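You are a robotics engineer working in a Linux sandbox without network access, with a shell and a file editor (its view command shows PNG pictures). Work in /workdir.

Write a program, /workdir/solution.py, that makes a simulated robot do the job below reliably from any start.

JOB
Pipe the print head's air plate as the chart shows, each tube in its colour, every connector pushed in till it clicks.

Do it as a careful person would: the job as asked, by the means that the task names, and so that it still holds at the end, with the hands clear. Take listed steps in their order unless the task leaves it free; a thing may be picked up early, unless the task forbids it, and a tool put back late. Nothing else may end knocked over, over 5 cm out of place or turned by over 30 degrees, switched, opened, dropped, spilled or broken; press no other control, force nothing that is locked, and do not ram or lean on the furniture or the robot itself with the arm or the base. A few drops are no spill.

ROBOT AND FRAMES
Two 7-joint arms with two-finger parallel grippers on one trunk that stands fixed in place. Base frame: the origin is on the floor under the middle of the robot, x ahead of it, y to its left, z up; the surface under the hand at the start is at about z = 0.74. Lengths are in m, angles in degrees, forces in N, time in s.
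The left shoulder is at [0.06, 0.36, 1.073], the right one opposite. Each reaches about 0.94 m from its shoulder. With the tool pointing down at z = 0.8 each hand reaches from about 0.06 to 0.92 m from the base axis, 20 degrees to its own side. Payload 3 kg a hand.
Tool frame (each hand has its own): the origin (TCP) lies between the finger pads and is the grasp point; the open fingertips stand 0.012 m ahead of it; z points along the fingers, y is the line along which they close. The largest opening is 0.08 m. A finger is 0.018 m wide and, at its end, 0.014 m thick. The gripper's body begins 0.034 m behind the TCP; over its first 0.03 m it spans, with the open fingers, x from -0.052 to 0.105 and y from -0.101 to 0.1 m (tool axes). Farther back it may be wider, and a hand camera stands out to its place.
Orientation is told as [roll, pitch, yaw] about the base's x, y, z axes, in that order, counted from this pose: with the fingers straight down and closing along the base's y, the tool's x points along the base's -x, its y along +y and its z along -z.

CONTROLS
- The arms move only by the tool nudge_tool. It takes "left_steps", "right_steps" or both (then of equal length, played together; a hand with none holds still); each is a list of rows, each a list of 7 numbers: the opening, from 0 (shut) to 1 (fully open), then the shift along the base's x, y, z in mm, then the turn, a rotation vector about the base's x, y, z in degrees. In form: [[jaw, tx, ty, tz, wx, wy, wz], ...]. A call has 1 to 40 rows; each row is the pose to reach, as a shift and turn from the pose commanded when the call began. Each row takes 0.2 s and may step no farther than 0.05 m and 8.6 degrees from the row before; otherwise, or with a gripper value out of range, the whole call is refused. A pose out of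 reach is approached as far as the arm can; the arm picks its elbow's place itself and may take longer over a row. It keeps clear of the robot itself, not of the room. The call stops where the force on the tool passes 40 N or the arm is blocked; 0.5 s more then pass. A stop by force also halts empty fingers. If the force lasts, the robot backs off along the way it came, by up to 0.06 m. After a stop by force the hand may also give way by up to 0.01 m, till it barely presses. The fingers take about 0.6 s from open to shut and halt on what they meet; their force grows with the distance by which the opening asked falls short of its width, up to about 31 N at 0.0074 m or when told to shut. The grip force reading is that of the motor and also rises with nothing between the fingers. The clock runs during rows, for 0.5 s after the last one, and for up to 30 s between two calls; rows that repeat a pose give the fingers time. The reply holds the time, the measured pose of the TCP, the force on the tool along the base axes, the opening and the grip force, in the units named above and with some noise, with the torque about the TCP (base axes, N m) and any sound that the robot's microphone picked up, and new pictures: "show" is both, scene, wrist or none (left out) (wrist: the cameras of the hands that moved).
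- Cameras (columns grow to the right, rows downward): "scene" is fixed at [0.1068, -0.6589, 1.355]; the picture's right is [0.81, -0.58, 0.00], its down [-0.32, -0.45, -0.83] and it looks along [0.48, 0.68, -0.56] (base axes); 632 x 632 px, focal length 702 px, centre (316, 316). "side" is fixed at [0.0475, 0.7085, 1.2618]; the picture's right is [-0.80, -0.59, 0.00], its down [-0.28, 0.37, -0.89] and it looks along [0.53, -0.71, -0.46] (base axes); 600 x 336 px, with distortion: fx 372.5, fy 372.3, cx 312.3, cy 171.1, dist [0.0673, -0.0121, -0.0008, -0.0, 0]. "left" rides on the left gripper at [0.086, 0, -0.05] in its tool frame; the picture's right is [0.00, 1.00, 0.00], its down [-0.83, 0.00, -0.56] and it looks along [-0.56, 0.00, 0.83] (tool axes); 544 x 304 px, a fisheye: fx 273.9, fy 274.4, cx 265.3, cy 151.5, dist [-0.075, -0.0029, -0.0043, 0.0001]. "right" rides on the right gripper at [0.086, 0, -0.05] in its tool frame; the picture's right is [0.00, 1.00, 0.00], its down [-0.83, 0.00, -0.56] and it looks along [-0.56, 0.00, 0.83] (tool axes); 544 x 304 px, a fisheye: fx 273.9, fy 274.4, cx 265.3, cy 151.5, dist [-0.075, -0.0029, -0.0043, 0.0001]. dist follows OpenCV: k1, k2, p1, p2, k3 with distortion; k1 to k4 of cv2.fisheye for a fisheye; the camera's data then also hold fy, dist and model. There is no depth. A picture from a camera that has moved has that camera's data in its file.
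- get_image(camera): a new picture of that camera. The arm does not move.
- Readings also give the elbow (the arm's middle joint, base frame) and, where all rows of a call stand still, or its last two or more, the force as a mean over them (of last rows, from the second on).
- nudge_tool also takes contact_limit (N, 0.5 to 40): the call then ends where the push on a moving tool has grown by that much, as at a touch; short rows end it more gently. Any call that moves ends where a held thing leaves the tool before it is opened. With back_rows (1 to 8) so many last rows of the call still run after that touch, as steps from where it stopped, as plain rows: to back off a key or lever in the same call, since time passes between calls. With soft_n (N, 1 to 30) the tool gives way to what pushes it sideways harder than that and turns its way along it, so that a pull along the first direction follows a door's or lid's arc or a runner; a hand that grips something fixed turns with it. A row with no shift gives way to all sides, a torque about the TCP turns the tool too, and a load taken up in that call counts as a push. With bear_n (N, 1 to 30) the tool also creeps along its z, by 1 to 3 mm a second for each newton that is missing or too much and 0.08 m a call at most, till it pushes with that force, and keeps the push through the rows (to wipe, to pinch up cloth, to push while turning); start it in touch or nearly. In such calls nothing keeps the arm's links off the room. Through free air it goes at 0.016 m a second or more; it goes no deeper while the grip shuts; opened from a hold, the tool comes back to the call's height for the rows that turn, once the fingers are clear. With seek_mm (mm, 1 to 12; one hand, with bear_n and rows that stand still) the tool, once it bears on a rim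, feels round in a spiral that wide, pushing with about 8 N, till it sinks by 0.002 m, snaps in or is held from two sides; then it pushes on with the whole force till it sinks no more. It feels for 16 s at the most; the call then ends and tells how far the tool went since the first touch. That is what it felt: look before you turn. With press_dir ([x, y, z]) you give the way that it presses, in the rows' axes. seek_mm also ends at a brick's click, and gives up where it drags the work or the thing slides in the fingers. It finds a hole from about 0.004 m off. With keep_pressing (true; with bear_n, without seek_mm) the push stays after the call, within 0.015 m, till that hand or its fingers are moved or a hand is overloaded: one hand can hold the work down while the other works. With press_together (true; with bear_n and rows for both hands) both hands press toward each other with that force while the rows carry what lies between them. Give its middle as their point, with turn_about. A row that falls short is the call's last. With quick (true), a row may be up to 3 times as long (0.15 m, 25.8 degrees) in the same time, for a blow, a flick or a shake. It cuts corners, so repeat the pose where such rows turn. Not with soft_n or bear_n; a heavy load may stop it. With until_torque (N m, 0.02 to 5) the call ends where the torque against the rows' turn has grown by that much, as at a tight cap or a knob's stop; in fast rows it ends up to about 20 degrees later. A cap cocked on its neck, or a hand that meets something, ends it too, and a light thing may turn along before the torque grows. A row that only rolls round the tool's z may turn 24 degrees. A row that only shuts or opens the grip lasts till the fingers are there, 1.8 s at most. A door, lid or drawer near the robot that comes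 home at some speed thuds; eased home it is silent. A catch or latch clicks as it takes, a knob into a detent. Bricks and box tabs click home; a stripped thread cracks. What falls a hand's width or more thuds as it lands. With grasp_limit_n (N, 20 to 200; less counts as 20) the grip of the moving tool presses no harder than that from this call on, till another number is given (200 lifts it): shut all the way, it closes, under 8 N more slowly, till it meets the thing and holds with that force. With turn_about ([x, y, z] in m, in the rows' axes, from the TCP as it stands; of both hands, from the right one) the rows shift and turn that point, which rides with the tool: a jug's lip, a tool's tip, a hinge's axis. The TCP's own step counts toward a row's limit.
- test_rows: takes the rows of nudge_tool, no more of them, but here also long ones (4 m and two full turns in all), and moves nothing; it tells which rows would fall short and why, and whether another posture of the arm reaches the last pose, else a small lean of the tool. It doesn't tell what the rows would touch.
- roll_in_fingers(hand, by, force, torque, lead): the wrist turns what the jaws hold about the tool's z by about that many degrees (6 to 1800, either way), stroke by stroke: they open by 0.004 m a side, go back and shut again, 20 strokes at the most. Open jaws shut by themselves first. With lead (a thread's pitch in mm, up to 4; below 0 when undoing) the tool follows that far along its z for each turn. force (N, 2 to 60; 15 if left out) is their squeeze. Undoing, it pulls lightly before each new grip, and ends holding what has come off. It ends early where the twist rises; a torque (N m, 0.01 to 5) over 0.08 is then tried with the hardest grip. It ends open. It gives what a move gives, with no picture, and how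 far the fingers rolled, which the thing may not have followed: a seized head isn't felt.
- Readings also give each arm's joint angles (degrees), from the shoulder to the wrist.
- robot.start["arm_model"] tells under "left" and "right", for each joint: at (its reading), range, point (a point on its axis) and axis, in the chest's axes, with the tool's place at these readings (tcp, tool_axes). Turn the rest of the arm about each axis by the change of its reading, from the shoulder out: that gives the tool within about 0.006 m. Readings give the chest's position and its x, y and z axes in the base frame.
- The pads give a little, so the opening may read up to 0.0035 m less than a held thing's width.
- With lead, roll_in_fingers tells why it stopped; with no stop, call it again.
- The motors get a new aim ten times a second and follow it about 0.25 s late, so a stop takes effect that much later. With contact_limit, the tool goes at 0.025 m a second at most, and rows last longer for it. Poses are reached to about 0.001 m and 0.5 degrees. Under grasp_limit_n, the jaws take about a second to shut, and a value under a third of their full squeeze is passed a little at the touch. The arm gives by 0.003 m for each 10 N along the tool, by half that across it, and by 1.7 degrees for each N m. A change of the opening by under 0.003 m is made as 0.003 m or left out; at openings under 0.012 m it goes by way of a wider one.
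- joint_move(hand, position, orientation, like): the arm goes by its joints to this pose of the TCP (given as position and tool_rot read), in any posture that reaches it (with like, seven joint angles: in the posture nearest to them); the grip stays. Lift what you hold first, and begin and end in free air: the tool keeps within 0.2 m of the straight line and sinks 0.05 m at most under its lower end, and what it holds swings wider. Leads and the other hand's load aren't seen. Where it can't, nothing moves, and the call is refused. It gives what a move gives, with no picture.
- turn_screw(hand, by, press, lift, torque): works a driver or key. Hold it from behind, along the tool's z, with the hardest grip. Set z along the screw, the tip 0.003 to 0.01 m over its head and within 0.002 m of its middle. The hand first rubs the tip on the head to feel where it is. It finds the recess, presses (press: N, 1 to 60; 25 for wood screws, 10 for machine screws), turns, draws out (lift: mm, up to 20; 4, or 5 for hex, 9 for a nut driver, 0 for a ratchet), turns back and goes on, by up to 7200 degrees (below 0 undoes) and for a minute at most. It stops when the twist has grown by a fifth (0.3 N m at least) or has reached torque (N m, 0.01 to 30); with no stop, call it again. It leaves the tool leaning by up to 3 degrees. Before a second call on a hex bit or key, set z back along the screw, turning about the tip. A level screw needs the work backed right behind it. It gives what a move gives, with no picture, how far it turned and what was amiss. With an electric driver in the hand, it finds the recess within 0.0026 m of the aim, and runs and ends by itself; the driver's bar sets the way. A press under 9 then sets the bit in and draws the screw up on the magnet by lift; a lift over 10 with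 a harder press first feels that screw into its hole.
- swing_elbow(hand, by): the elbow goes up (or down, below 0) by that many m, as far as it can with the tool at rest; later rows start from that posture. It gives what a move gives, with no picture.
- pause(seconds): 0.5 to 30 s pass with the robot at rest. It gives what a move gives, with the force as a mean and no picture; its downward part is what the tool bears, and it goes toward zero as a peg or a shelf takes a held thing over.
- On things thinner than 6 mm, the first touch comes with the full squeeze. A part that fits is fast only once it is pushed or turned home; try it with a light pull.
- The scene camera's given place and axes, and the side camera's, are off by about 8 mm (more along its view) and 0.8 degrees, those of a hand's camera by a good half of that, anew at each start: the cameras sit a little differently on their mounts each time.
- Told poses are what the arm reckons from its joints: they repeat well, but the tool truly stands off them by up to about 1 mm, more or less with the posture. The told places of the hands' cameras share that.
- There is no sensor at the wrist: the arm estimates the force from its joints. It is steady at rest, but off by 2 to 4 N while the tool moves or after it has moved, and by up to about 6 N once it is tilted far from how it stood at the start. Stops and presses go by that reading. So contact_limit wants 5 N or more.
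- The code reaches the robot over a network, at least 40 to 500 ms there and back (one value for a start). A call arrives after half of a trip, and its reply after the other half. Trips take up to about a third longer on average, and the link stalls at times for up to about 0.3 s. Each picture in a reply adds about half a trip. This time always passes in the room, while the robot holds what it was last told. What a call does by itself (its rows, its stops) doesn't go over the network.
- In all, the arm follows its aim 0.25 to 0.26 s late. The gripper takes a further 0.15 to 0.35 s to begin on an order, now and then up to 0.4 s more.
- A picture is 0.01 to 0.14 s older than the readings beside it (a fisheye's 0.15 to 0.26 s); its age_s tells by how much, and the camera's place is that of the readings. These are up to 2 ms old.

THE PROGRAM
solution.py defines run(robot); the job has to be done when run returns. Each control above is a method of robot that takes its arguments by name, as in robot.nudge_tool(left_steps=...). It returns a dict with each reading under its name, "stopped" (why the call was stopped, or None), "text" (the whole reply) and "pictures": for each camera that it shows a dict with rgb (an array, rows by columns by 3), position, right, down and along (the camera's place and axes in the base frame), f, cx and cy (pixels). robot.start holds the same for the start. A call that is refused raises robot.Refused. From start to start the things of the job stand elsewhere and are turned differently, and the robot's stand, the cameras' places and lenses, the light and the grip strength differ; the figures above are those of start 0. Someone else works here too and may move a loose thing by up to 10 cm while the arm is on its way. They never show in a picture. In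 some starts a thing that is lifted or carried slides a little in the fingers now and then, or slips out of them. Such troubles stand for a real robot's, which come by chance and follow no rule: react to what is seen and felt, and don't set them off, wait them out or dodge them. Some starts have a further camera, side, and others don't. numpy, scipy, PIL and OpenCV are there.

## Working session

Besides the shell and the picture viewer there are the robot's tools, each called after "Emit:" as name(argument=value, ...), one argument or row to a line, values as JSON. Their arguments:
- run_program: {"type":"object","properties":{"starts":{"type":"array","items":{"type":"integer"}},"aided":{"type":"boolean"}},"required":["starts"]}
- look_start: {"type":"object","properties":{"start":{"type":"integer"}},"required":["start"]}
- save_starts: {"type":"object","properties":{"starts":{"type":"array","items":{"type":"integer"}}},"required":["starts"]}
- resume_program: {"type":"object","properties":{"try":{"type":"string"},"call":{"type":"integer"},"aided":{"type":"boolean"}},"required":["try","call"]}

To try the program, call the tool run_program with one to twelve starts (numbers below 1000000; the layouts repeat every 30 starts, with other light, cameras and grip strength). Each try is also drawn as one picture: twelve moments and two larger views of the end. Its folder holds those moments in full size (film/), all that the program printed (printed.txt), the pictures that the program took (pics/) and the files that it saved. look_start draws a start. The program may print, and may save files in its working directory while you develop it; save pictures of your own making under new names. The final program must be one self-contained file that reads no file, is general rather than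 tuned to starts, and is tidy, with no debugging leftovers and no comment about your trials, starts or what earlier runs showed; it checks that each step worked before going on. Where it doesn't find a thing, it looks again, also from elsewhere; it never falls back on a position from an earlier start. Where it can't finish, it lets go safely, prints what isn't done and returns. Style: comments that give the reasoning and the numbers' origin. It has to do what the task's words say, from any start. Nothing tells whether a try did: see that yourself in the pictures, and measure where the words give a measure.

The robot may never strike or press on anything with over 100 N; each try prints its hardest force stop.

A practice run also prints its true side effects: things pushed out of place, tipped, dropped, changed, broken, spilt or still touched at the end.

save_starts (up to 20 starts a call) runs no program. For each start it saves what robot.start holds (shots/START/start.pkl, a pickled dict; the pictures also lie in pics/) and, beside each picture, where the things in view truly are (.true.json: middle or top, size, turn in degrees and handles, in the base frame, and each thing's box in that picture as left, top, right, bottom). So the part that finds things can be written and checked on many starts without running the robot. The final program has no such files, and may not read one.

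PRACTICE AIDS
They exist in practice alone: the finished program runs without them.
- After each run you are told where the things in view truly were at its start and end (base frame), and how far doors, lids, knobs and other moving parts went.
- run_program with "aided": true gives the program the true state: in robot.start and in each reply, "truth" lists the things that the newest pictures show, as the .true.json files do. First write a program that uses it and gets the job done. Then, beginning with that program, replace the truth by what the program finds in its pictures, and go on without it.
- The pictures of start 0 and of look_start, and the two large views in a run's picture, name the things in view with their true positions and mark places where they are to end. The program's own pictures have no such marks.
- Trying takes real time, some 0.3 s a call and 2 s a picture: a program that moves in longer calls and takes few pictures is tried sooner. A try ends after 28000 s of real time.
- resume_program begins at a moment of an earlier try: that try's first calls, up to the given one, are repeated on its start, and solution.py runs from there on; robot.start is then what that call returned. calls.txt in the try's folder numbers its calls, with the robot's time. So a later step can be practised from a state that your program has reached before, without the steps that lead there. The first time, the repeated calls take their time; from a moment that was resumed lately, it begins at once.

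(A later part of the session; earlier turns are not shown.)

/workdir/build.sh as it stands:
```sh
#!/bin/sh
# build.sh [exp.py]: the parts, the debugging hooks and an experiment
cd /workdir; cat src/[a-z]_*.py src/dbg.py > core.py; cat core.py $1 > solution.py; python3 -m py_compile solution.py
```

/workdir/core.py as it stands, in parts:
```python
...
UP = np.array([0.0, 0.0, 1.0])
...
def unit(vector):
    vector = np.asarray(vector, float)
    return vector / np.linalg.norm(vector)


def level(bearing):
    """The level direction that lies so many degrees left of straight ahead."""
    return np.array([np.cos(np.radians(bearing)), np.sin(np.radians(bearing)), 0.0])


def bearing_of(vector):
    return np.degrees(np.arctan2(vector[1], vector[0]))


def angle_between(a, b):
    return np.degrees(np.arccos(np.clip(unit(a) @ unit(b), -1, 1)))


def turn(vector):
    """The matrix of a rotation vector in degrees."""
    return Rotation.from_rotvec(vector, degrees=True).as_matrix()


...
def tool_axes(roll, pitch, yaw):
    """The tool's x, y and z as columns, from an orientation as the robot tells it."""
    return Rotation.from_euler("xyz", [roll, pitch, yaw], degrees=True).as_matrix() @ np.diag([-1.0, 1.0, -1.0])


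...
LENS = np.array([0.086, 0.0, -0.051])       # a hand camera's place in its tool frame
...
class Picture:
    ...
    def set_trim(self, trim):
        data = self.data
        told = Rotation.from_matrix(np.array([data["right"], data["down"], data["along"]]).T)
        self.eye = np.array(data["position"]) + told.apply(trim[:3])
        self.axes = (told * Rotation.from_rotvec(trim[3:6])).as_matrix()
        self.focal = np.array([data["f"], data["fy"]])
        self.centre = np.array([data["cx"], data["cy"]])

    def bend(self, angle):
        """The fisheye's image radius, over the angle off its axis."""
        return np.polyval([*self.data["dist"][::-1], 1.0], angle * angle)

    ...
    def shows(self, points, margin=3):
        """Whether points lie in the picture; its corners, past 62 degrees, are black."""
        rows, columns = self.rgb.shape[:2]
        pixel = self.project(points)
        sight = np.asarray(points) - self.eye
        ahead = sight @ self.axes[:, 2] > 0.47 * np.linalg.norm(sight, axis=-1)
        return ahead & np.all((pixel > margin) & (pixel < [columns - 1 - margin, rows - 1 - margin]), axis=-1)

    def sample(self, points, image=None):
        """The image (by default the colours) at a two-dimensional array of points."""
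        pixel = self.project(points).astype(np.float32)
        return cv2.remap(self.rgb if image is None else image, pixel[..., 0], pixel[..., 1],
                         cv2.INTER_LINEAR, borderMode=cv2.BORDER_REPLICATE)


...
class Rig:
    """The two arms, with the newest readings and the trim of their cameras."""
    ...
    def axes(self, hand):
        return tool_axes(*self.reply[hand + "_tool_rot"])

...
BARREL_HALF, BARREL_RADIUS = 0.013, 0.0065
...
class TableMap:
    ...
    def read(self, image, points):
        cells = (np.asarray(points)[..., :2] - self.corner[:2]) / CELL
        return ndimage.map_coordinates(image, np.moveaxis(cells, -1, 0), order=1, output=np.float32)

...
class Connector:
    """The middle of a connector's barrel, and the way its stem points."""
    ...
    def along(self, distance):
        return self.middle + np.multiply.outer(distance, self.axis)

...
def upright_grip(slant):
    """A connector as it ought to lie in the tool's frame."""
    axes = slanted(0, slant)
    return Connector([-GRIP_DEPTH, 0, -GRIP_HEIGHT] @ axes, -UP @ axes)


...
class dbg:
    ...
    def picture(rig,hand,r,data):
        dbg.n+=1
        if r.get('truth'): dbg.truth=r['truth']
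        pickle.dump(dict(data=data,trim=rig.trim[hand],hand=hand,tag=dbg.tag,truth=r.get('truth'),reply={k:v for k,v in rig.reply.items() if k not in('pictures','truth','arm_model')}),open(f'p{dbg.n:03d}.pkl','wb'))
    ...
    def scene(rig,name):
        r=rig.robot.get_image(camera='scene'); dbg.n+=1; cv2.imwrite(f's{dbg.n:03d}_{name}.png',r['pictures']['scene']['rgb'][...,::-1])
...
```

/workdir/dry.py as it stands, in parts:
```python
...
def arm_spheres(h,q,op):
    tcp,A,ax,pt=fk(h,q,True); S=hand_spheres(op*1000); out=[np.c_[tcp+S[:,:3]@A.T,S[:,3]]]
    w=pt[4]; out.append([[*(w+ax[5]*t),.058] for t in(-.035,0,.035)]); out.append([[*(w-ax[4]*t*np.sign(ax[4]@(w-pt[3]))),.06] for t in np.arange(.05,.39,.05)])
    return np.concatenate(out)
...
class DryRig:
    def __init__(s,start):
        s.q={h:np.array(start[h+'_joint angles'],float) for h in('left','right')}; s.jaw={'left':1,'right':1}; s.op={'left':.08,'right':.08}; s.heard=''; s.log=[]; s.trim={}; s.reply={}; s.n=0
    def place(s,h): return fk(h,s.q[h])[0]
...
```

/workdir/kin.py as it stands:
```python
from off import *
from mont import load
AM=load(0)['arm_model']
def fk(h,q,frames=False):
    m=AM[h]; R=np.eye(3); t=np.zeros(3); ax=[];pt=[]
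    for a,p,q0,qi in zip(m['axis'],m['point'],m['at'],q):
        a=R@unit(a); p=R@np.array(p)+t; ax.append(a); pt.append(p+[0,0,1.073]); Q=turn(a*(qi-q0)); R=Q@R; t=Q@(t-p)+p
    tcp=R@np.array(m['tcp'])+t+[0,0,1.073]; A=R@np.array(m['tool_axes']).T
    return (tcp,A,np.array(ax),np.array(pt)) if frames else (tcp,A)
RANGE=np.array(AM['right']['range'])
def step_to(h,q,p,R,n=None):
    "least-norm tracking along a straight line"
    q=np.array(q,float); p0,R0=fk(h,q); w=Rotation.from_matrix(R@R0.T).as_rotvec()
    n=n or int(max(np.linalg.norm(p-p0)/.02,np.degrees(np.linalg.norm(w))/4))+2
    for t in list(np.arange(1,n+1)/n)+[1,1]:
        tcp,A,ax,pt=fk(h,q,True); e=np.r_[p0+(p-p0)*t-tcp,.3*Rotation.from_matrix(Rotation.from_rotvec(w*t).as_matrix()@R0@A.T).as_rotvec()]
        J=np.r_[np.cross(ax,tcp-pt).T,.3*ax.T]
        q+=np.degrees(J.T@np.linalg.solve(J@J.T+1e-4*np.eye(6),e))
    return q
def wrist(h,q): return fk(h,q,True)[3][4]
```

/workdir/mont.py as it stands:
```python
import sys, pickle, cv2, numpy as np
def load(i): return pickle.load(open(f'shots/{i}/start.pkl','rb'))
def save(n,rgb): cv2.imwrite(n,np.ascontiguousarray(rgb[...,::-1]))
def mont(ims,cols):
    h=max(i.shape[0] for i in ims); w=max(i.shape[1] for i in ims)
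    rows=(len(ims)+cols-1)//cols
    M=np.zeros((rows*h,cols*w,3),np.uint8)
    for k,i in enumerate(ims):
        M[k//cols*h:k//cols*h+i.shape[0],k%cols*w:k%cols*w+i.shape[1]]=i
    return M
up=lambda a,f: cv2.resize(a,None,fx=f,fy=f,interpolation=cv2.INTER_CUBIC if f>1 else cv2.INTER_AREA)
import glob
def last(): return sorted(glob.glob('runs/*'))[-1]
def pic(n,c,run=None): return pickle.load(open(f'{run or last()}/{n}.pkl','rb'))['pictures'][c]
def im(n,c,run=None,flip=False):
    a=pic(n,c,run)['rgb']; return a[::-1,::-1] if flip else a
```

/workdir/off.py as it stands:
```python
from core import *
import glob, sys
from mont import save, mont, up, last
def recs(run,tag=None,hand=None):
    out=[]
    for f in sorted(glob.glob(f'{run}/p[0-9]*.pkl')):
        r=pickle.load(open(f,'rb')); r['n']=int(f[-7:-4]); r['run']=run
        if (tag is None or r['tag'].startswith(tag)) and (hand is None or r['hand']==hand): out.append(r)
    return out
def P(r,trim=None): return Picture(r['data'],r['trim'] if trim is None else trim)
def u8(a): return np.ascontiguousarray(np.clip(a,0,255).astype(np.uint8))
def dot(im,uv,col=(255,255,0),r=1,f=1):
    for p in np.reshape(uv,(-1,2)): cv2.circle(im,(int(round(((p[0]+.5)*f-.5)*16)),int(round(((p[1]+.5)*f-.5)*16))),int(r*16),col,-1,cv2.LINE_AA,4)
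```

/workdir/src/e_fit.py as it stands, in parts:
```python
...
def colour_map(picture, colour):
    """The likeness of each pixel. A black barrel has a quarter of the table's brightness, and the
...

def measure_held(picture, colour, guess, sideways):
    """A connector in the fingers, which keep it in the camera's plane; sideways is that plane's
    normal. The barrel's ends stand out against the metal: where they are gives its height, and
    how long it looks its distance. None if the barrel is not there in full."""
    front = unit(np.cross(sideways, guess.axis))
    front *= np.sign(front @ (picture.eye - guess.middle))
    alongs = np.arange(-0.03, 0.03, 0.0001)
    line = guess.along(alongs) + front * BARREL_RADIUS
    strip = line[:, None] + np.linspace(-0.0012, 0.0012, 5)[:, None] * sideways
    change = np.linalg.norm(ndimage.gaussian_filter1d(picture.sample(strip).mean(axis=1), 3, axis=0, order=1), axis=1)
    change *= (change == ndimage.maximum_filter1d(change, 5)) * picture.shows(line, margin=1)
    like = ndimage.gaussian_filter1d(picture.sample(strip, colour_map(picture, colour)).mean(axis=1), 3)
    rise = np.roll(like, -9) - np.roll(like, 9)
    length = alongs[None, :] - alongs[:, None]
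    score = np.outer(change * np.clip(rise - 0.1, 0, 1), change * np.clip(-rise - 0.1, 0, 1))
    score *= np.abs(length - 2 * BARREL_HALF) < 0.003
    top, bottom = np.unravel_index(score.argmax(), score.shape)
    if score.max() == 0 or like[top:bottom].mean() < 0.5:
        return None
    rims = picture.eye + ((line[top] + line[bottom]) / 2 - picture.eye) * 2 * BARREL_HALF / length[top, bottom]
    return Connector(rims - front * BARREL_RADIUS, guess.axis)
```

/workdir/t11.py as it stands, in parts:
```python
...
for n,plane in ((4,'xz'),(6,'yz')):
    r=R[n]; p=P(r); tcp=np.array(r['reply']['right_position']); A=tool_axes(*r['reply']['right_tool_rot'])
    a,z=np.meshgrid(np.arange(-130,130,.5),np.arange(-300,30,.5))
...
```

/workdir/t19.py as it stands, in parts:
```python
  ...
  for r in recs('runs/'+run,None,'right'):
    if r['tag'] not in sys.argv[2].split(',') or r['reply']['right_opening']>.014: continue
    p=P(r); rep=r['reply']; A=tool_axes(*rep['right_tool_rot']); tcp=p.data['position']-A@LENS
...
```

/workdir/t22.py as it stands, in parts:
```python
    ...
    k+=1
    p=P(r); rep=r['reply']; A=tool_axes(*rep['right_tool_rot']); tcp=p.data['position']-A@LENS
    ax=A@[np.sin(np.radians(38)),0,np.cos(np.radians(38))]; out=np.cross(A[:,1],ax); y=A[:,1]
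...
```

View /workdir/v/a.png

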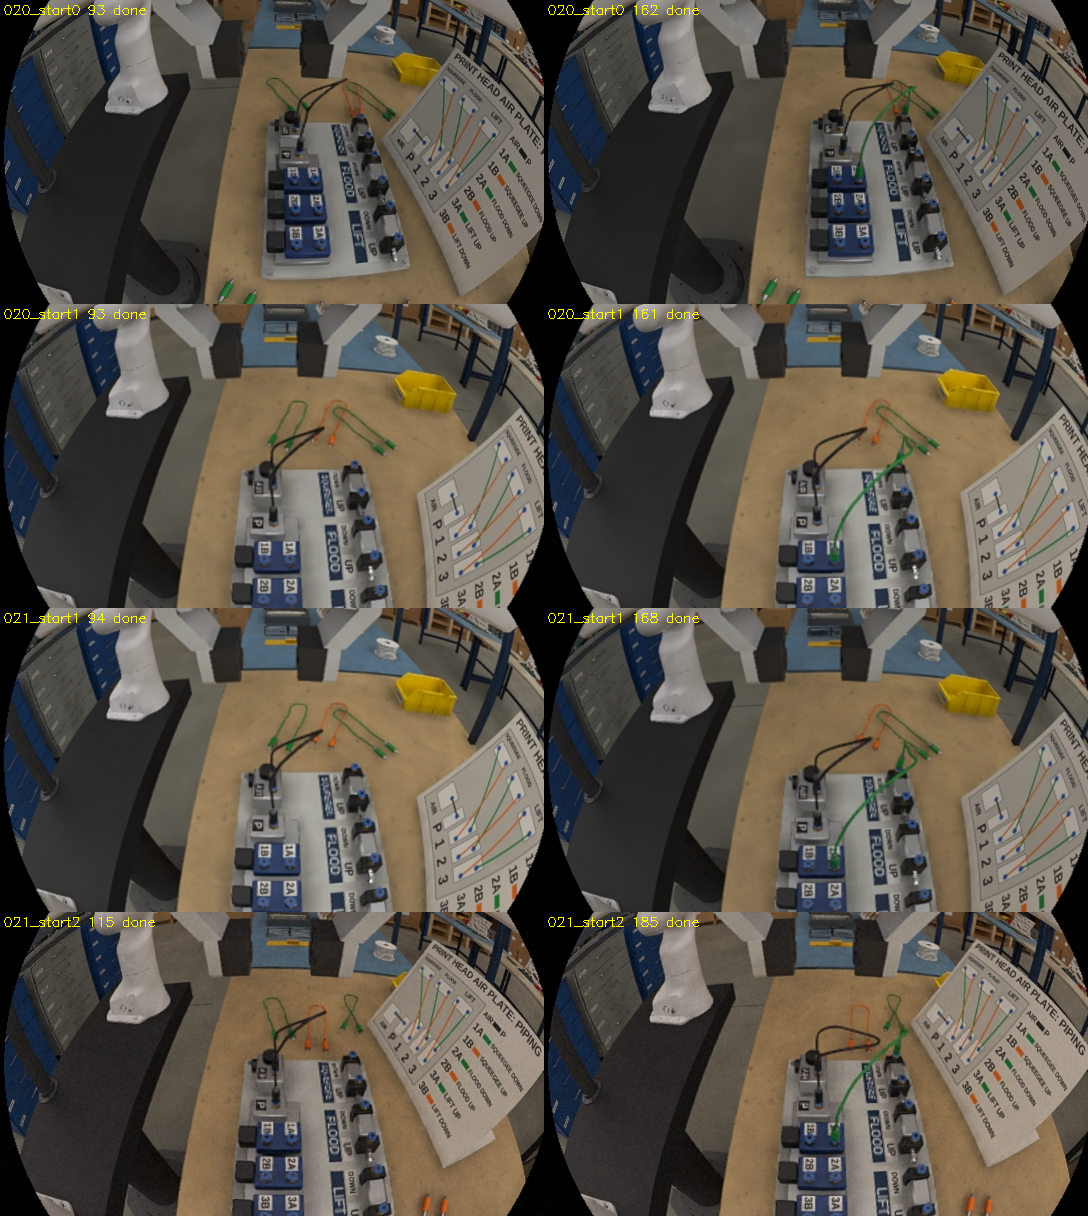

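```bash
cd /workdir && python3 - <<'E'
import json,glob,numpy as np
t=json.load(open(glob.glob('shots/0/pics/*scene.true.json')[0]))
ts=t['things'] if isinstance(t,dict) and 'things' in t else t
for x in ts: print({k:v for k,v in x.items() if k!='box'})
E
python3 -c "
from kin import *
print(RANGE.tolist())"; grep -n "^71 \|^70 " runs/021_start4/calls.txt; head -30 runs/021_start4/printed.txt | cut -c1-200
```

```text
{'name': 'black air tube', 'centre': [0.392, 0.361, 0.743], 'corners': [[0.428, 0.285, 0.746], [0.391, 0.431, 0.742], [0.361, 0.423, 0.742], [0.389, 0.277, 0.746]], 'top_z': 0.746}
{'name': 'black tube connector', 'centre': [0.394, 0.256, 0.746], 'size': [0.013, 0.013, 0.046], 'yaw': 31.0, 'tilt': 90, 'foot_top_z': [0.74, 0.753]}
{'name': 'black tube connector', 'centre': [0.433, 0.265, 0.746], 'size': [0.013, 0.013, 0.046], 'yaw': -178.0, 'tilt': 90, 'foot_top_z': [0.74, 0.753]}
{'name': 'green air tube', 'centre': [0.722, 0.356, 0.744], 'corners': [[0.773, 0.295, 0.746], [0.701, 0.421, 0.747], [0.673, 0.402, 0.743], [0.747, 0.272, 0.746]], 'top_z': 0.747}
{'name': 'green tube connector', 'centre': [0.756, 0.254, 0.746], 'size': [0.013, 0.013, 0.046], 'yaw': -155.0, 'tilt': 90, 'foot_top_z': [0.739, 0.754]}
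{'name': 'green tube connector', 'centre': [0.781, 0.276, 0.746], 'size': [0.013, 0.013, 0.046], 'yaw': -157.0, 'tilt': 90, 'foot_top_z': [0.739, 0.754]}
{'name': 'orange air tube', 'centre': [0.682, 0.364, 0.744], 'corners': [[0.71, 0.423, 0.742], [0.678, 0.432, 0.742], [0.659, 0.284, 0.746], [0.686, 0.282, 0.747]], 'top_z': 0.747}
{'name': 'orange tube connector', 'centre': [0.658, 0.264, 0.746], 'size': [0.013, 0.013, 0.046], 'yaw': 174.0, 'tilt': 90, 'foot_top_z': [0.74, 0.753]}
{'name': 'orange tube connector', 'centre': [0.683, 0.261, 0.747], 'size': [0.013, 0.013, 0.046], 'yaw': -153.0, 'tilt': 90, 'foot_top_z': [0.74, 0.753]}
{'name': 'green air tube', 'centre': [0.362, -0.285, 0.742], 'corners': [[0.414, -0.218, 0.746], [0.378, -0.202, 0.746], [0.322, -0.341, 0.738], [0.35, -0.352, 0.742]], 'top_z': 0.746}
{'name': 'green tube connector', 'centre': [0.387, -0.183, 0.746], 'size': [0.013, 0.013, 0.046], 'yaw': -24.0, 'tilt': 90, 'foot_top_z': [0.739, 0.754]}
{'name': 'green tube connector', 'centre': [0.423, -0.2, 0.746], 'size': [0.013, 0.013, 0.046], 'yaw': -24.0, 'tilt': 90, 'foot_top_z': [0.739, 0.754]}
{'name': 'orange air tube', 'centre': [0.516, -0.326, 0.743], 'corners': [[0.558, -0.254, 0.746], [0.52, -0.242, 0.746], [0.483, -0.39, 0.742], [0.51, -0.396, 0.742]], 'top_z': 0.746}
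{'name': 'orange tube connector', 'centre': [0.526, -0.222, 0.746], 'size': [0.013, 0.013, 0.046], 'yaw': 87.0, 'tilt': 90, 'foot_top_z': [0.74, 0.753]}
{'name': 'orange tube connector', 'centre': [0.564, -0.234, 0.746], 'size': [0.013, 0.013, 0.046], 'yaw': 2.0, 'tilt': 90, 'foot_top_z': [0.74, 0.753]}
{'name': 'green air tube', 'centre': [0.477, 0.37, 0.743], 'corners': [[0.529, 0.304, 0.746], [0.461, 0.438, 0.742], [0.434, 0.424, 0.742], [0.493, 0.287, 0.746]], 'top_z': 0.746}
[[-164.0, 164.0], [-99.0, 99.0], [-164.0, 164.0], [6.0, 174.0], [-164.0, 164.0], [-33.0, 179.0], [-209.0, 119.0]]
70:70 118.8 s nudge_tool
71:71 120.3 s nudge_tool
not done: the connector slipped out
```

```bash
cd /workdir && cat > t23.py <<'E'
from off import *
rs=[r for r in recs('runs/021_start2',None,'right') if r['n'] in (4,115,185,227,229,157,159,171,173)]
def rays(p,uv):
    q=(uv-p.centre)/p.focal; r=np.linalg.norm(q,axis=-1); a=r.copy()
    for _ in range(20): a=r/p.bend(a)
    return np.c_[q/r[:,None]*np.sin(a)[:,None],np.cos(a)]@p.axes.T
# plane sweep: x of foot, yaw, lean
ps=[P(r) for r in rs]
def plane(x0,yaw,lean,us,vs):
    R=turn(UP*yaw); e1=R@[0,-1,0]; e2=R@[np.sin(np.radians(lean)),0,np.cos(np.radians(lean))]
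    return np.array([x0,-0.05,.74])+us[None,:,None]*e1+vs[::-1,None,None]*e2
us=np.arange(-.1,.1,.002); vs=np.arange(.06,.2,.002)
def score(s):
    G=plane(*s,us,vs); I=[];M=[]
    for p in ps:
        g=p.sample(G).mean(-1); g=cv2.GaussianBlur(g,(0,0),1.5)-cv2.GaussianBlur(g,(0,0),6); m=p.shows(G); I.append(g*m/(np.sqrt((g[m]**2).mean()) if m.sum()>200 else 1e9))
    I=np.array(I); return ((I.sum(0)**2).sum()-(I**2).sum())/I[0].size
best=max((score((x,y,l)),x,y,l) for x in np.arange(.66,.82,.01) for y in range(-30,31,6) for l in range(10,41,6))
from scipy.optimize import minimize
r=minimize(lambda s:-score(s*[.01,5,5]),np.array(best[1:])/[.01,5,5],method='Nelder-Mead'); s=r.x*[.01,5,5]; print(best,s,r.fun)
print(pickle.load(open('runs/021_start2/cal.pkl','rb'))[:2])
G=plane(*s,np.arange(-.25,.25,.001),np.arange(-.03,.33,.001))
save('v/a.png',mont([u8(p.sample(G)*p.shows(G)[...,None]) for p in ps[:4]],2))
E
python3 t23.py
```

```text
(np.float32(15.052281), np.float64(0.7300000000000001), 30, 40) [ 0.67717739 25.67224382 63.09351031] -18.305055618286133
(array([ 0.52927786, -0.06806913,  0.79699253]), np.float64(-0.0825415957166888))
```

View /workdir/v/a.png

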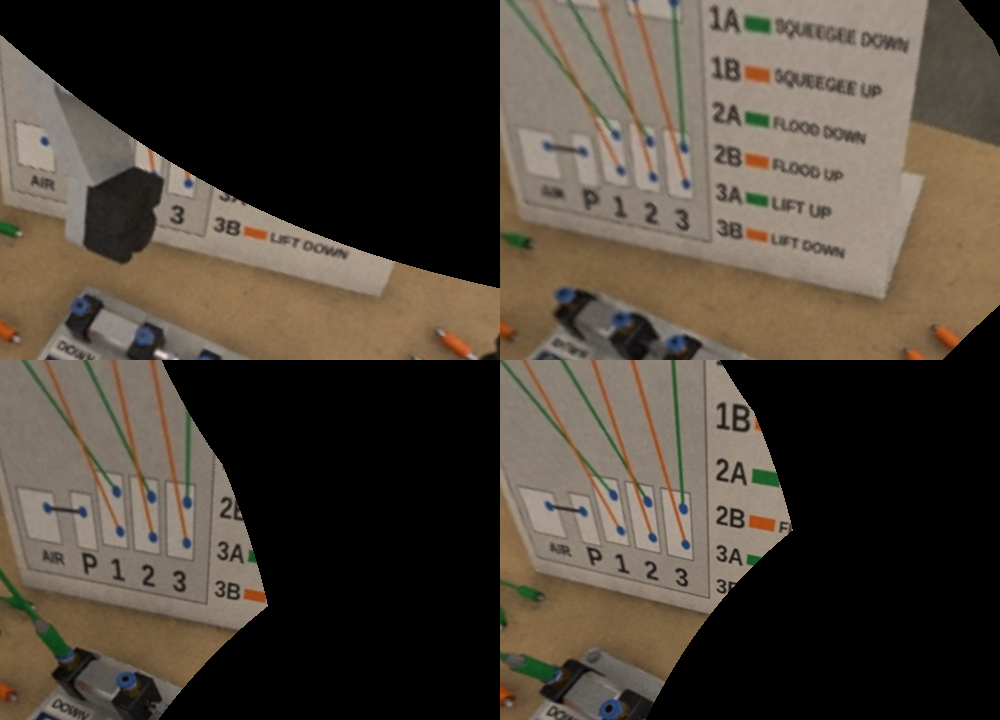

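```bash
cd /workdir && cat > t23.py <<'E'
from off import *
def rays(p,uv):
    q=(np.array(uv,float)-p.centre)/p.focal; r=np.linalg.norm(q,axis=-1); a=r.copy()
    for _ in range(20): a=r/p.bend(a)
    return np.c_[q/r[:,None]*np.sin(a)[:,None],np.cos(a)]@p.axes.T
for run,n,pts in (('021_start2',185,[(369,107),(456,254),(414,40)]),('020_start0',162,[(382,147),(461,297),(428,51)]),('021_start1',168,[(417,186),(470,300),(455,118)])):
    p=P(pickle.load(open(f'runs/{run}/p{n}.pkl','rb'))); d=rays(p,[(543-x,303-y) for x,y in pts])
    F=p.eye+d[:2]*((.74-p.eye[2])/d[:2,2:]); e=unit(F[1]-F[0]); T=p.eye+d[2]*((F[0]-p.eye)@e)/(d[2]@e)
    m=pickle.load(open(f'runs/{run}/cal.pkl','rb'))[0]*[1,1,0]
    print(run,(F-m).round(3),bearing_of(e),(T-m).round(3),angle_between(T-F[0],UP),np.linalg.norm(T-F[0]))
E
python3 t23.py; python3 - <<'E'
from mont import *
ims=[]
for i in range(30):
    s=load(i); im=up(s['pictures']['scene']['rgb'],.42).copy(); cv2.putText(im,str(i),(3,14),0,.5,(255,255,0),1); ims.append(im)
save('v/a.png',mont(ims,6))
E
```

```text
021_start2 [[ 0.182  0.356  0.74 ]
 [ 0.275 -0.089  0.74 ]] -78.2236711508433 [0.277 0.376 0.95 ] 24.73409353046173 0.23118897338155064
020_start0 [[ 0.133  0.104  0.74 ]
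 [ 0.227 -0.284  0.74 ]] -76.42075952131637 [0.176 0.115 0.993] 9.952929834802314 0.2567094974873894
021_start1 [[ 0.235  0.131  0.74 ]
 [ 0.293 -0.153  0.74 ]] -78.46306109170213 [0.246 0.134 0.925] 3.524050542645538 0.18570212623476764
```

View /workdir/v/a.png

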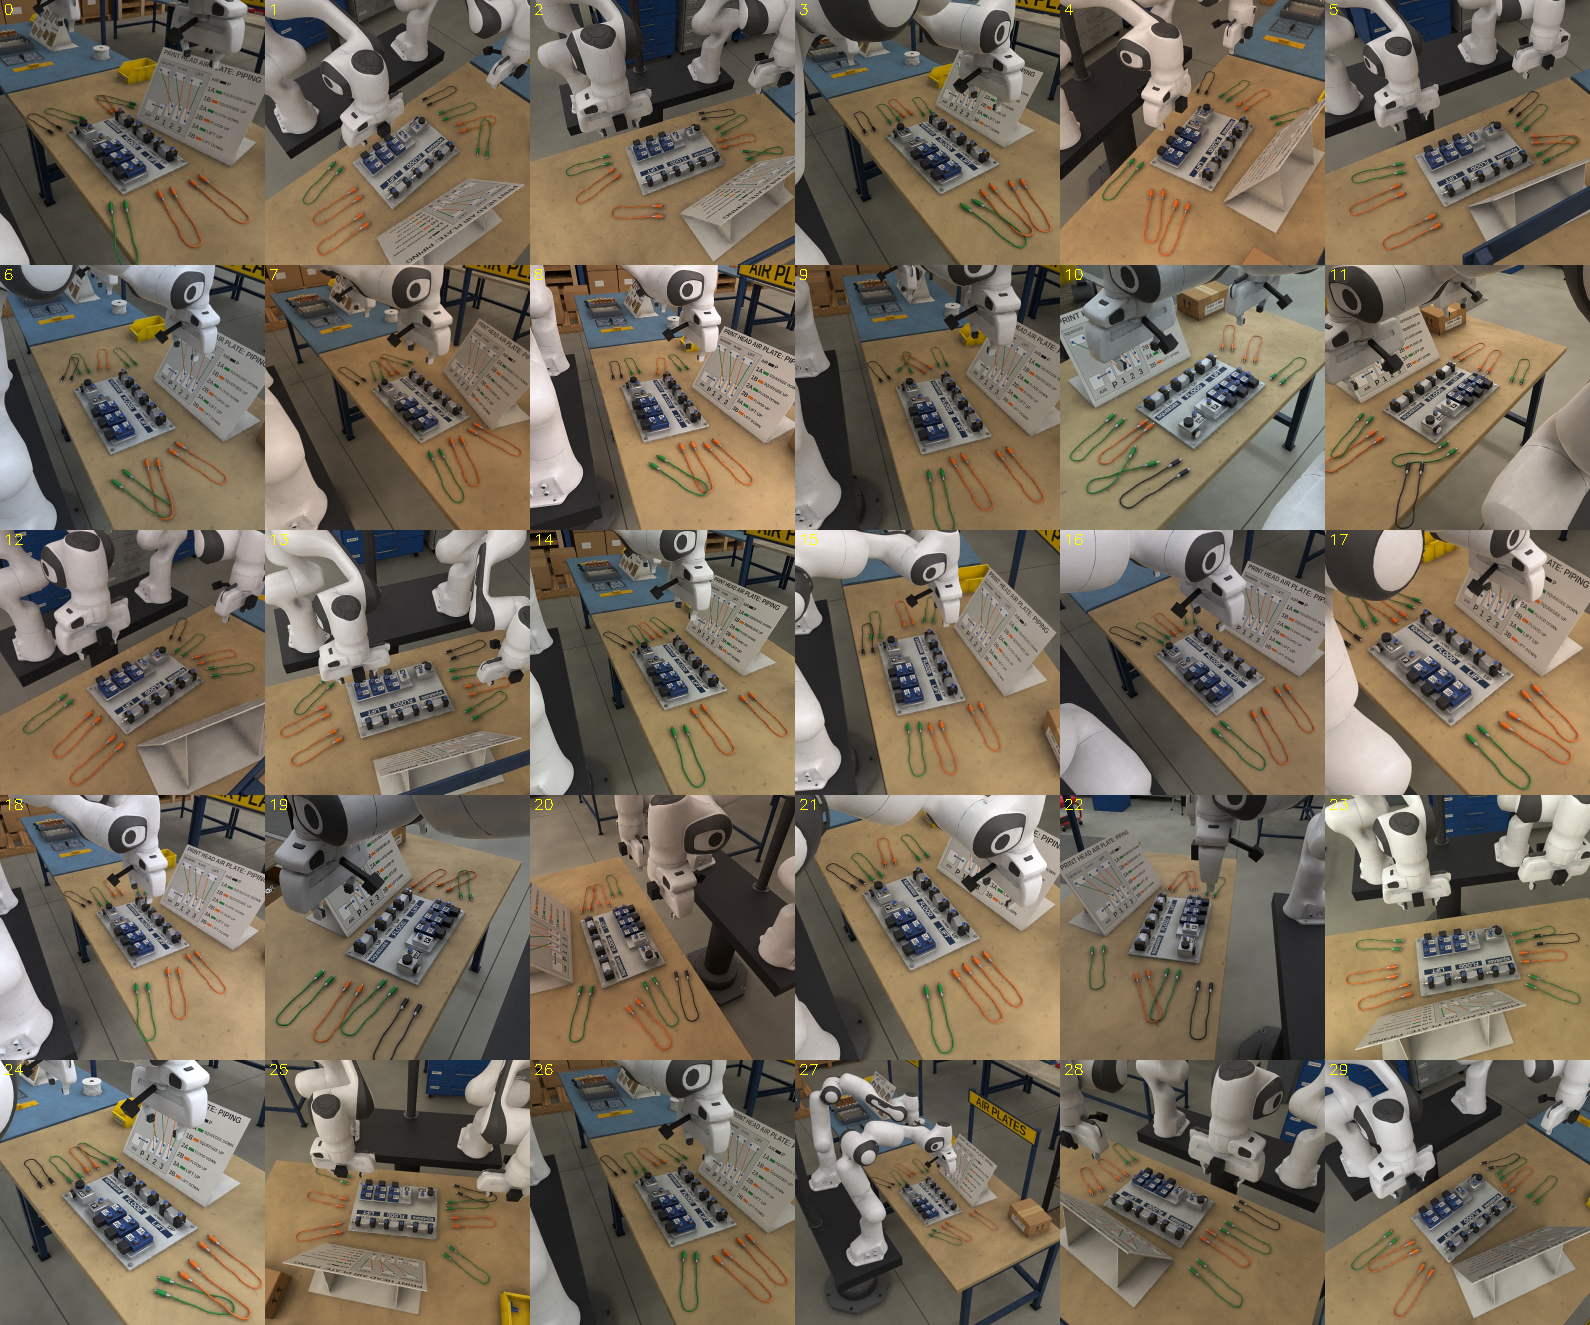

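```bash
cd /workdir && cat > t24.py <<'E'
from mont import *
sift=cv2.SIFT_create(contrastThreshold=.02); asift=cv2.AffineFeature_create(sift,3)
g=lambda a: cv2.cvtColor(a,cv2.COLOR_RGB2GRAY)
a=load(0)['pictures']['scene']['rgb']
H=cv2.getPerspectiveTransform(np.float32([[368,113],[631,188],[537,395],[322,268]]),np.float32([[0,0],[520,0],[520,340],[0,340]]))
ref=cv2.warpPerspective(a,H,(520,340),flags=cv2.INTER_CUBIC)
k0,d0=asift.detectAndCompute(g(ref),None); fl=cv2.FlannBasedMatcher(dict(algorithm=1,trees=4),dict(checks=32)); ims=[];miss=[]
for i in range(30):
    best=(0,None)
    for c,p in load(i)['pictures'].items():
        im=up(p['rgb'],1.5); k,d=asift.detectAndCompute(g(im),None)
        if d is None: continue
        m=[x for x,y in fl.knnMatch(d0,d,2) if x.distance<.85*y.distance]
        if len(m)<12: continue
        A=np.float32([k[x.trainIdx].pt for x in m]); B=np.float32([k0[x.queryIdx].pt for x in m]); H,inl=cv2.findHomography(A,B,cv2.RANSAC,6)
        if H is None: continue
        w=cv2.warpPerspective(im,H,(520,340),flags=cv2.INTER_CUBIC)
        hp=lambda x: (lambda y:cv2.GaussianBlur(y,(0,0),2)-cv2.GaussianBlur(y,(0,0),8))(g(x).astype('f4')).clip(-15,15).ravel()
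        s=np.nan_to_num(np.corrcoef(hp(w),hp(ref))[0,1])
        if s>best[0]: best=(s,w)
    if best[0]>.12:
        w=up(best[1],.5).copy(); cv2.putText(w,str(i),(3,14),0,.5,(255,255,0),1); ims.append(w)
    else: miss.append(i)
print(miss); save('v/a.png',mont(ims,6))
E
timeout 550 python3 t24.py 2>&1 | tail -3
```

```text
[]
```

View /workdir/v/a.png

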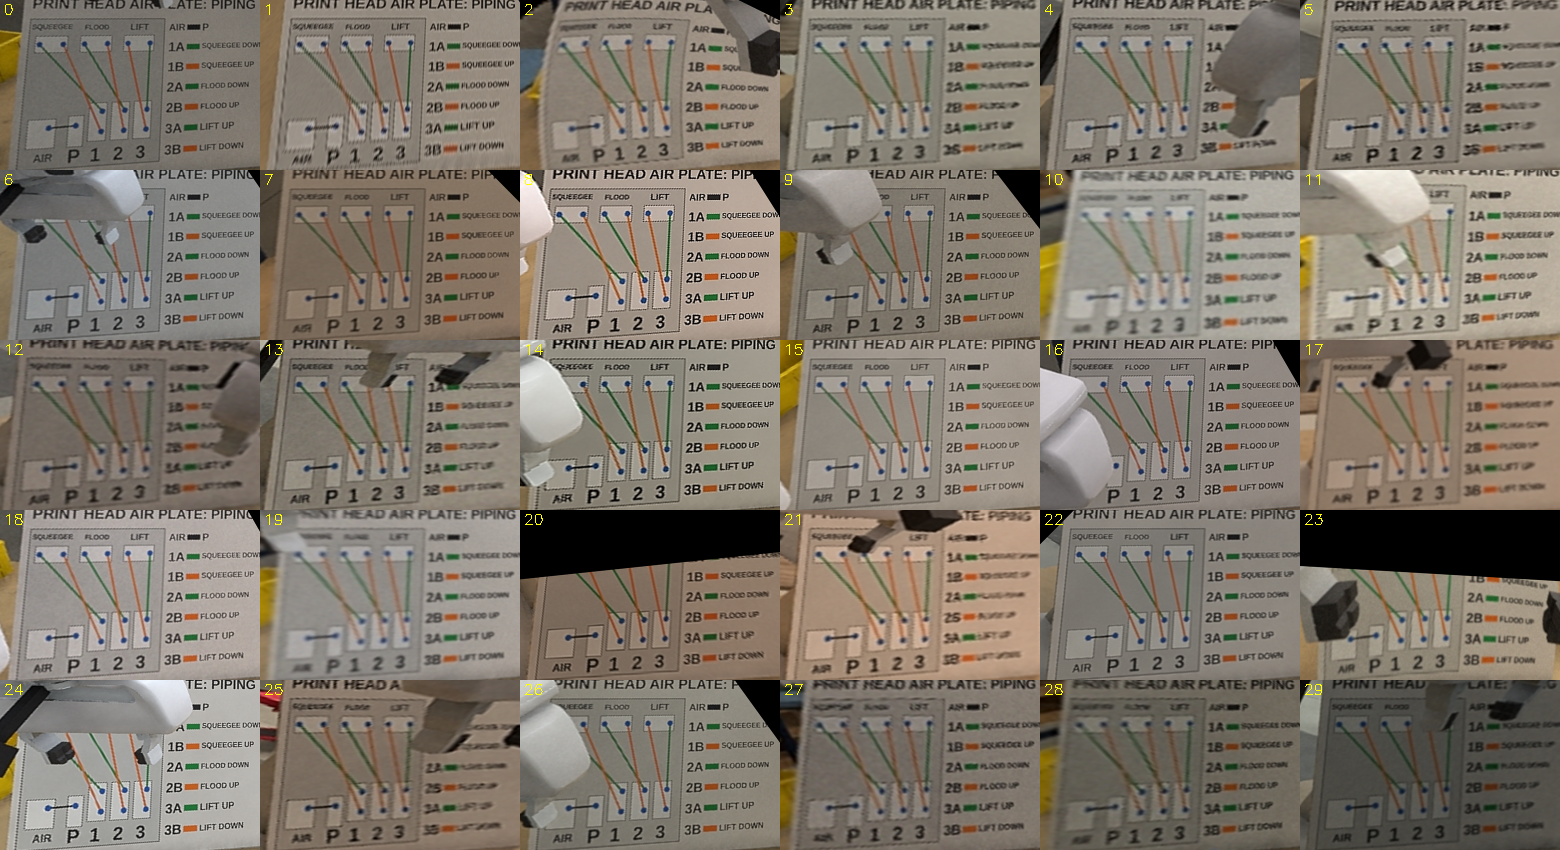

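```bash
cd /workdir && cat > t25.py <<'E'
from off import *
ims=[]
for run in sys.argv[1].split(','):
  for r in recs('runs/'+run,None,'right'):
    if r['tag'] not in sys.argv[2].split(',') or not .009<r['reply']['right_opening']<.014: continue
    p=P(r); rep=r['reply']; A=tool_axes(*rep['right_tool_rot']); tcp=p.data['position']-A@LENS
    h=upright_grip(38); g=Connector(tcp+A@h.middle,A@h.axis); front=unit(np.cross(A[:,1],g.axis)); front*=np.sign(front@(p.eye-g.middle))
    al=np.arange(-.026,.03,.00025); G=(g.along(al)+front*BARREL_RADIUS)[:,None]+np.arange(-.008,.0081,.00025)[:,None]*A[:,1]
    im=p.sample(G); mid=im[80:130,28:37].mean((0,1))
    if len(sys.argv)>3 and np.ptp(mid)>.35*mid.max(): continue
    im=u8(255*(im/255)**.6*p.shows(G,0)[...,None]); cv2.putText(im,f"{run[2]+'s'+run[-1]} {r['n']}",(0,10),0,.35,(255,255,0),1); ims.append(im)
print(len(ims)); save('v/a.png',mont(ims,20))
E
python3 t25.py 019_start0,020_start0,020_start1,020_start2,021_start1,021_start2,021_start3,021_start4 held,port b
```

```text
47
```

View /workdir/v/a.png

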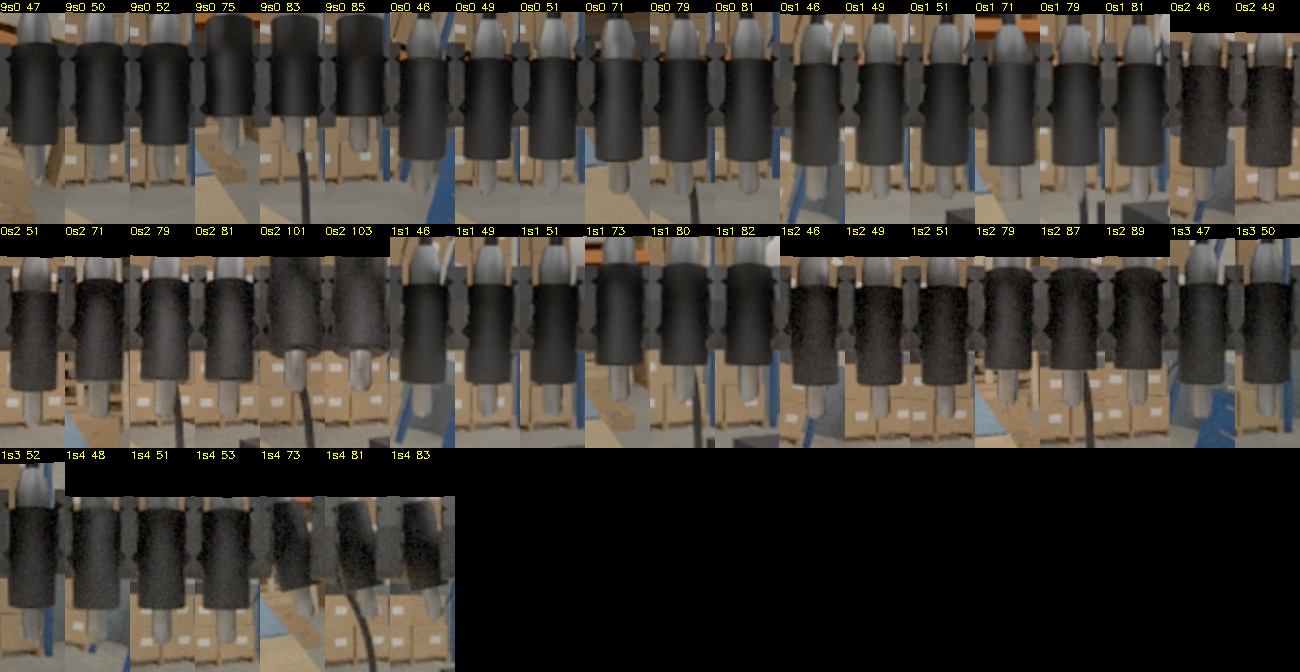

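```bash
cd /workdir && python3 - <<'E'
s=open('src/e_fit.py').read()
i=s.index('def measure_held')
s=s[:i]+'''def measure_held(picture, colour, guess, sideways):
    """A connector in the fingers, which keep it in the camera's plane; sideways is that plane's
    normal. The barrel's ends stand out against the metal: where they are gives its height, and
    how long it looks its distance. None if neither end is seen."""
    front = unit(np.cross(sideways, guess.axis))
    front *= np.sign(front @ (picture.eye - guess.middle))
    alongs = np.arange(-0.03, 0.03, 0.0001)
    line = guess.along(alongs) + front * BARREL_RADIUS
    strip = line[:, None] + np.linspace(-0.0012, 0.0012, 5)[:, None] * sideways
    change = np.linalg.norm(ndimage.gaussian_filter1d(picture.sample(strip).mean(axis=1), 3, axis=0, order=1), axis=1)
    change *= (change == ndimage.maximum_filter1d(change, 5)) * picture.shows(line, margin=1)
    like = ndimage.gaussian_filter1d(picture.sample(strip, colour_map(picture, colour)).mean(axis=1), 3)
    rise, filled = np.roll(like, -9) - np.roll(like, 9), ndimage.uniform_filter1d(like, 100) > 0.45
    tops = change * np.clip(rise - 0.12, 0, 1) * np.roll(filled, -55) * (alongs < 0)
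    bottoms = change * np.clip(-rise - 0.12, 0, 1) * np.roll(filled, 55) * (alongs > 0)
    # A length that is off by 1.3 mm stands for 5 mm in distance, which is all the fingers allow.
    length = alongs[None, :] - alongs[:, None]
    pairs = np.outer(tops, bottoms) * (np.abs(length - 2 * BARREL_HALF + 0.0004) < 0.0013)
    if pairs.max() > 0.25 * tops.max() * bottoms.max():
        top, bottom = np.unravel_index(pairs.argmax(), pairs.shape)
        rims = picture.eye + ((line[top] + line[bottom]) / 2 - picture.eye) * 0.0258 / length[top, bottom]
        return Connector(rims - front * BARREL_RADIUS, guess.axis)
    # The top may lie past the picture's edge, the bottom behind another tube.
    for edges, way in ((tops, 1), (bottoms, -1)):
        if edges.max() > 0.25 * max(tops.max(), bottoms.max()):
            return Connector(guess.along(alongs[edges.argmax()] + way * BARREL_HALF), guess.axis)
    return None
'''
open('src/e_fit.py','w').write(s)
E
./build.sh; cat > t19.py <<'E'
from off import *
for run in sys.argv[1].split(','):
  o=[]
  for r in recs('runs/'+run,None,'right'):
    if r['tag'] not in sys.argv[2].split(',') or not .009<r['reply']['right_opening']<.014: continue
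    p=P(r); rep=r['reply']; A=tool_axes(*rep['right_tool_rot']); tcp=p.data['position']-A@LENS
    h=upright_grip(38); g=Connector(tcp+A@h.middle,A@h.axis); out=np.cross(A[:,1],g.axis)
    mid=p.sample(g.along(np.arange(-.004,.006,.001))[None])[0].mean(0); col='black' if np.ptp(mid)<.35*mid.max() else 'green' if mid[1]>mid[0] else 'orange'
    c=measure_held(p,col,g,A[:,1])
    o.append(f"{r['n']}{col[0]}:"+(f"{(c.middle-tcp)@g.axis*1e3:.1f}/{(c.middle-tcp)@out*1e3:.1f}" if c else 'None'))
  print(run,*o)
E
python3 t19.py 019_start0,020_start0,020_start1,020_start2,021_start1,021_start2,021_start3,021_start4 held,port
```

```text
019_start0 47b:4.4/-3.6 50b:4.3/-4.0 52b:4.5/-3.6 75b:-2.8/-4.0 83b:-2.9/-4.0 85b:-2.8/-9.1
020_start0 46b:8.1/-3.3 49b:8.2/-3.6 51b:8.0/-3.6 71b:8.4/-2.9 79b:8.5/-2.9 81b:8.4/-2.9 114g:9.7/-4.0 117g:9.6/-5.1 119g:9.6/-5.1 139g:7.8/-2.2 148g:7.8/-2.5 150g:7.8/-2.2 183o:9.6/-5.1 186o:9.8/-5.9 188o:9.8/-5.9 208o:7.1/-4.4 216o:7.4/-4.0 218o:7.1/-5.5 238o:2.8/-4.0 240o:2.8/-4.0 249o:2.7/-4.0 251o:2.7/-4.0
020_start1 46b:9.6/-3.6 49b:9.5/-3.6 51b:9.5/-3.2 71b:9.4/-2.5 79b:9.5/-3.2 81b:9.6/-3.6 114g:10.4/-3.2 117g:10.6/-3.6 119g:10.6/-3.6 139g:8.2/-3.6 147g:8.2/-4.4 149g:8.2/-4.8
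020_start2 46b:9.9/-4.4 49b:10.0/-4.7 51b:10.1/-4.7 71b:7.2/-4.4 79b:7.1/-4.0 81b:7.2/-3.6 101b:-0.5/-4.0 103b:-0.6/-4.0
021_start1 46b:8.2/-6.4 49b:8.3/-6.4 51b:8.3/-6.4 73b:3.4/-4.0 80b:3.4/-4.0 82b:3.4/-4.0 117g:8.6/-4.4 120g:8.7/-4.8 122g:8.5/-4.8 144g:4.4/-3.6 152g:4.2/-4.0 154g:4.3/-4.0 191o:7.7/-5.6 194o:7.5/-5.2 196o:7.5/-5.2 224o:7.1/-4.4
021_start2 46b:8.7/-5.5 49b:8.7/-5.5 51b:8.7/-5.5 79b:4.4/-4.4 87b:4.5/-4.0 89b:4.4/-4.0 138g:10.0/-3.6 141g:10.3/-3.6 143g:10.3/-3.6 163g:4.9/-4.7 171g:5.0/-4.7 173g:4.9/-4.7 208o:9.3/-6.3 211o:9.4/-5.9 213o:9.3/-5.5 233o:4.3/-4.0 243o:11.4/-4.0 253o:17.1/-4.0 263o:19.4/-4.0
021_start3 47b:8.3/-4.8 50b:8.1/-5.2 52b:8.2/-4.4
021_start4 48b:8.5/-4.0 51b:8.5/-4.7 53b:8.5/-4.7 73b:7.0/-4.0 81b:7.1/-4.0 83b:7.0/-4.0
```

```bash
cd /workdir && cat > t26.py <<'E'
from dry import *
for run,n in (('021_start4',73),('021_start1',73),('021_start1',144),('021_start2',79),('021_start2',163),('021_start2',233),('021_start2',263),('020_start0',71),('020_start1',139)):
    r=pickle.load(open(f'runs/{run}/p{n:03d}.pkl','rb'))['reply']
    L,R=(arm_spheres(h,r[h+'_joint angles'],r[h+'_opening']) for h in('left','right'))
    D=np.linalg.norm(L[:,None,:3]-R[None,:,:3],axis=-1)-L[:,None,3]-R[None,:,3]
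    grp=lambda i:'finger' if i<6 else 'body' if i<32 else 'box' if i<38 else 'cam' if i<43 else 'flange' if i<50 else 'plug' if i<52 else 'wrist' if i<55 else 'arm'
    o={}
    for i,j in zip(*np.unravel_index(np.argsort(D,axis=None)[:400],D.shape)): o.setdefault((grp(i),grp(j)),round(D[i,j]*1000))
    print(run,n,np.round(np.subtract(r['right_position'],r['left_position'])*1000),np.round(r['right_tool_rot']),list(o.items())[:4])
E
python3 t26.py
```

```text
021_start4 73 [-31. -51. -98.] [ -6. -31. 104.] [(('body', 'plug'), 33), (('finger', 'plug'), 37), (('finger', 'box'), 37), (('finger', 'body'), 48)]
021_start1 73 [-34. -38. -91.] [ -3. -34. 102.] [(('body', 'plug'), 24), (('finger', 'box'), 25), (('finger', 'plug'), 30), (('finger', 'body'), 36)]
021_start1 144 [-26. -38. -95.] [ -6. -33. 104.] [(('finger', 'box'), 27), (('body', 'plug'), 28), (('finger', 'plug'), 33), (('finger', 'body'), 41)]
021_start2 79 [-32. -38. -90.] [ -3. -35. 102.] [(('finger', 'box'), 25), (('body', 'plug'), 26), (('finger', 'plug'), 32), (('finger', 'body'), 37)]
021_start2 163 [-28. -40. -94.] [ -4. -32. 103.] [(('body', 'plug'), 26), (('finger', 'box'), 27), (('finger', 'plug'), 30), (('finger', 'body'), 39)]
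021_start2 233 [-32. -42. -91.] [ -4. -34. 103.] [(('body', 'plug'), 29), (('finger', 'box'), 29), (('finger', 'plug'), 36), (('finger', 'body'), 40)]
021_start2 263 [-28. -36. -81.] [ -7. -34. 104.] [(('body', 'plug'), 17), (('finger', 'box'), 21), (('finger', 'body'), 30), (('box', 'box'), 33)]
020_start0 71 [-31. -34. -87.] [ -4. -29. 104.] [(('body', 'plug'), 9), (('finger', 'plug'), 18), (('finger', 'box'), 19), (('finger', 'body'), 26)]
020_start1 139 [-27. -38. -86.] [ -3. -32. 102.] [(('body', 'plug'), 19), (('finger', 'box'), 21), (('finger', 'plug'), 30), (('finger', 'body'), 33)]
```

```bash
cd /workdir && cat > exp.py <<'E'
def run(robot):
    rig=Rig(robot); d=level(100)*50
    rows=[[.6,*(d*k/5),0,0,0] for k in (1,2,3,4,5,5,5,5)]
    print(robot.start['right_position'],robot.start['right_joint angles'],robot.start['left_joint angles'])
    print(robot.test_rows(right_steps=rows)['text'][:900])
    r=robot.nudge_tool(right_steps=rows); print(r['text'][:1300])
    r=robot.get_image(camera='scene'); cv2.imwrite('s.png',r['pictures']['scene']['rgb'][...,::-1])
E
./build.sh exp.py
```

```text
(no output)
```

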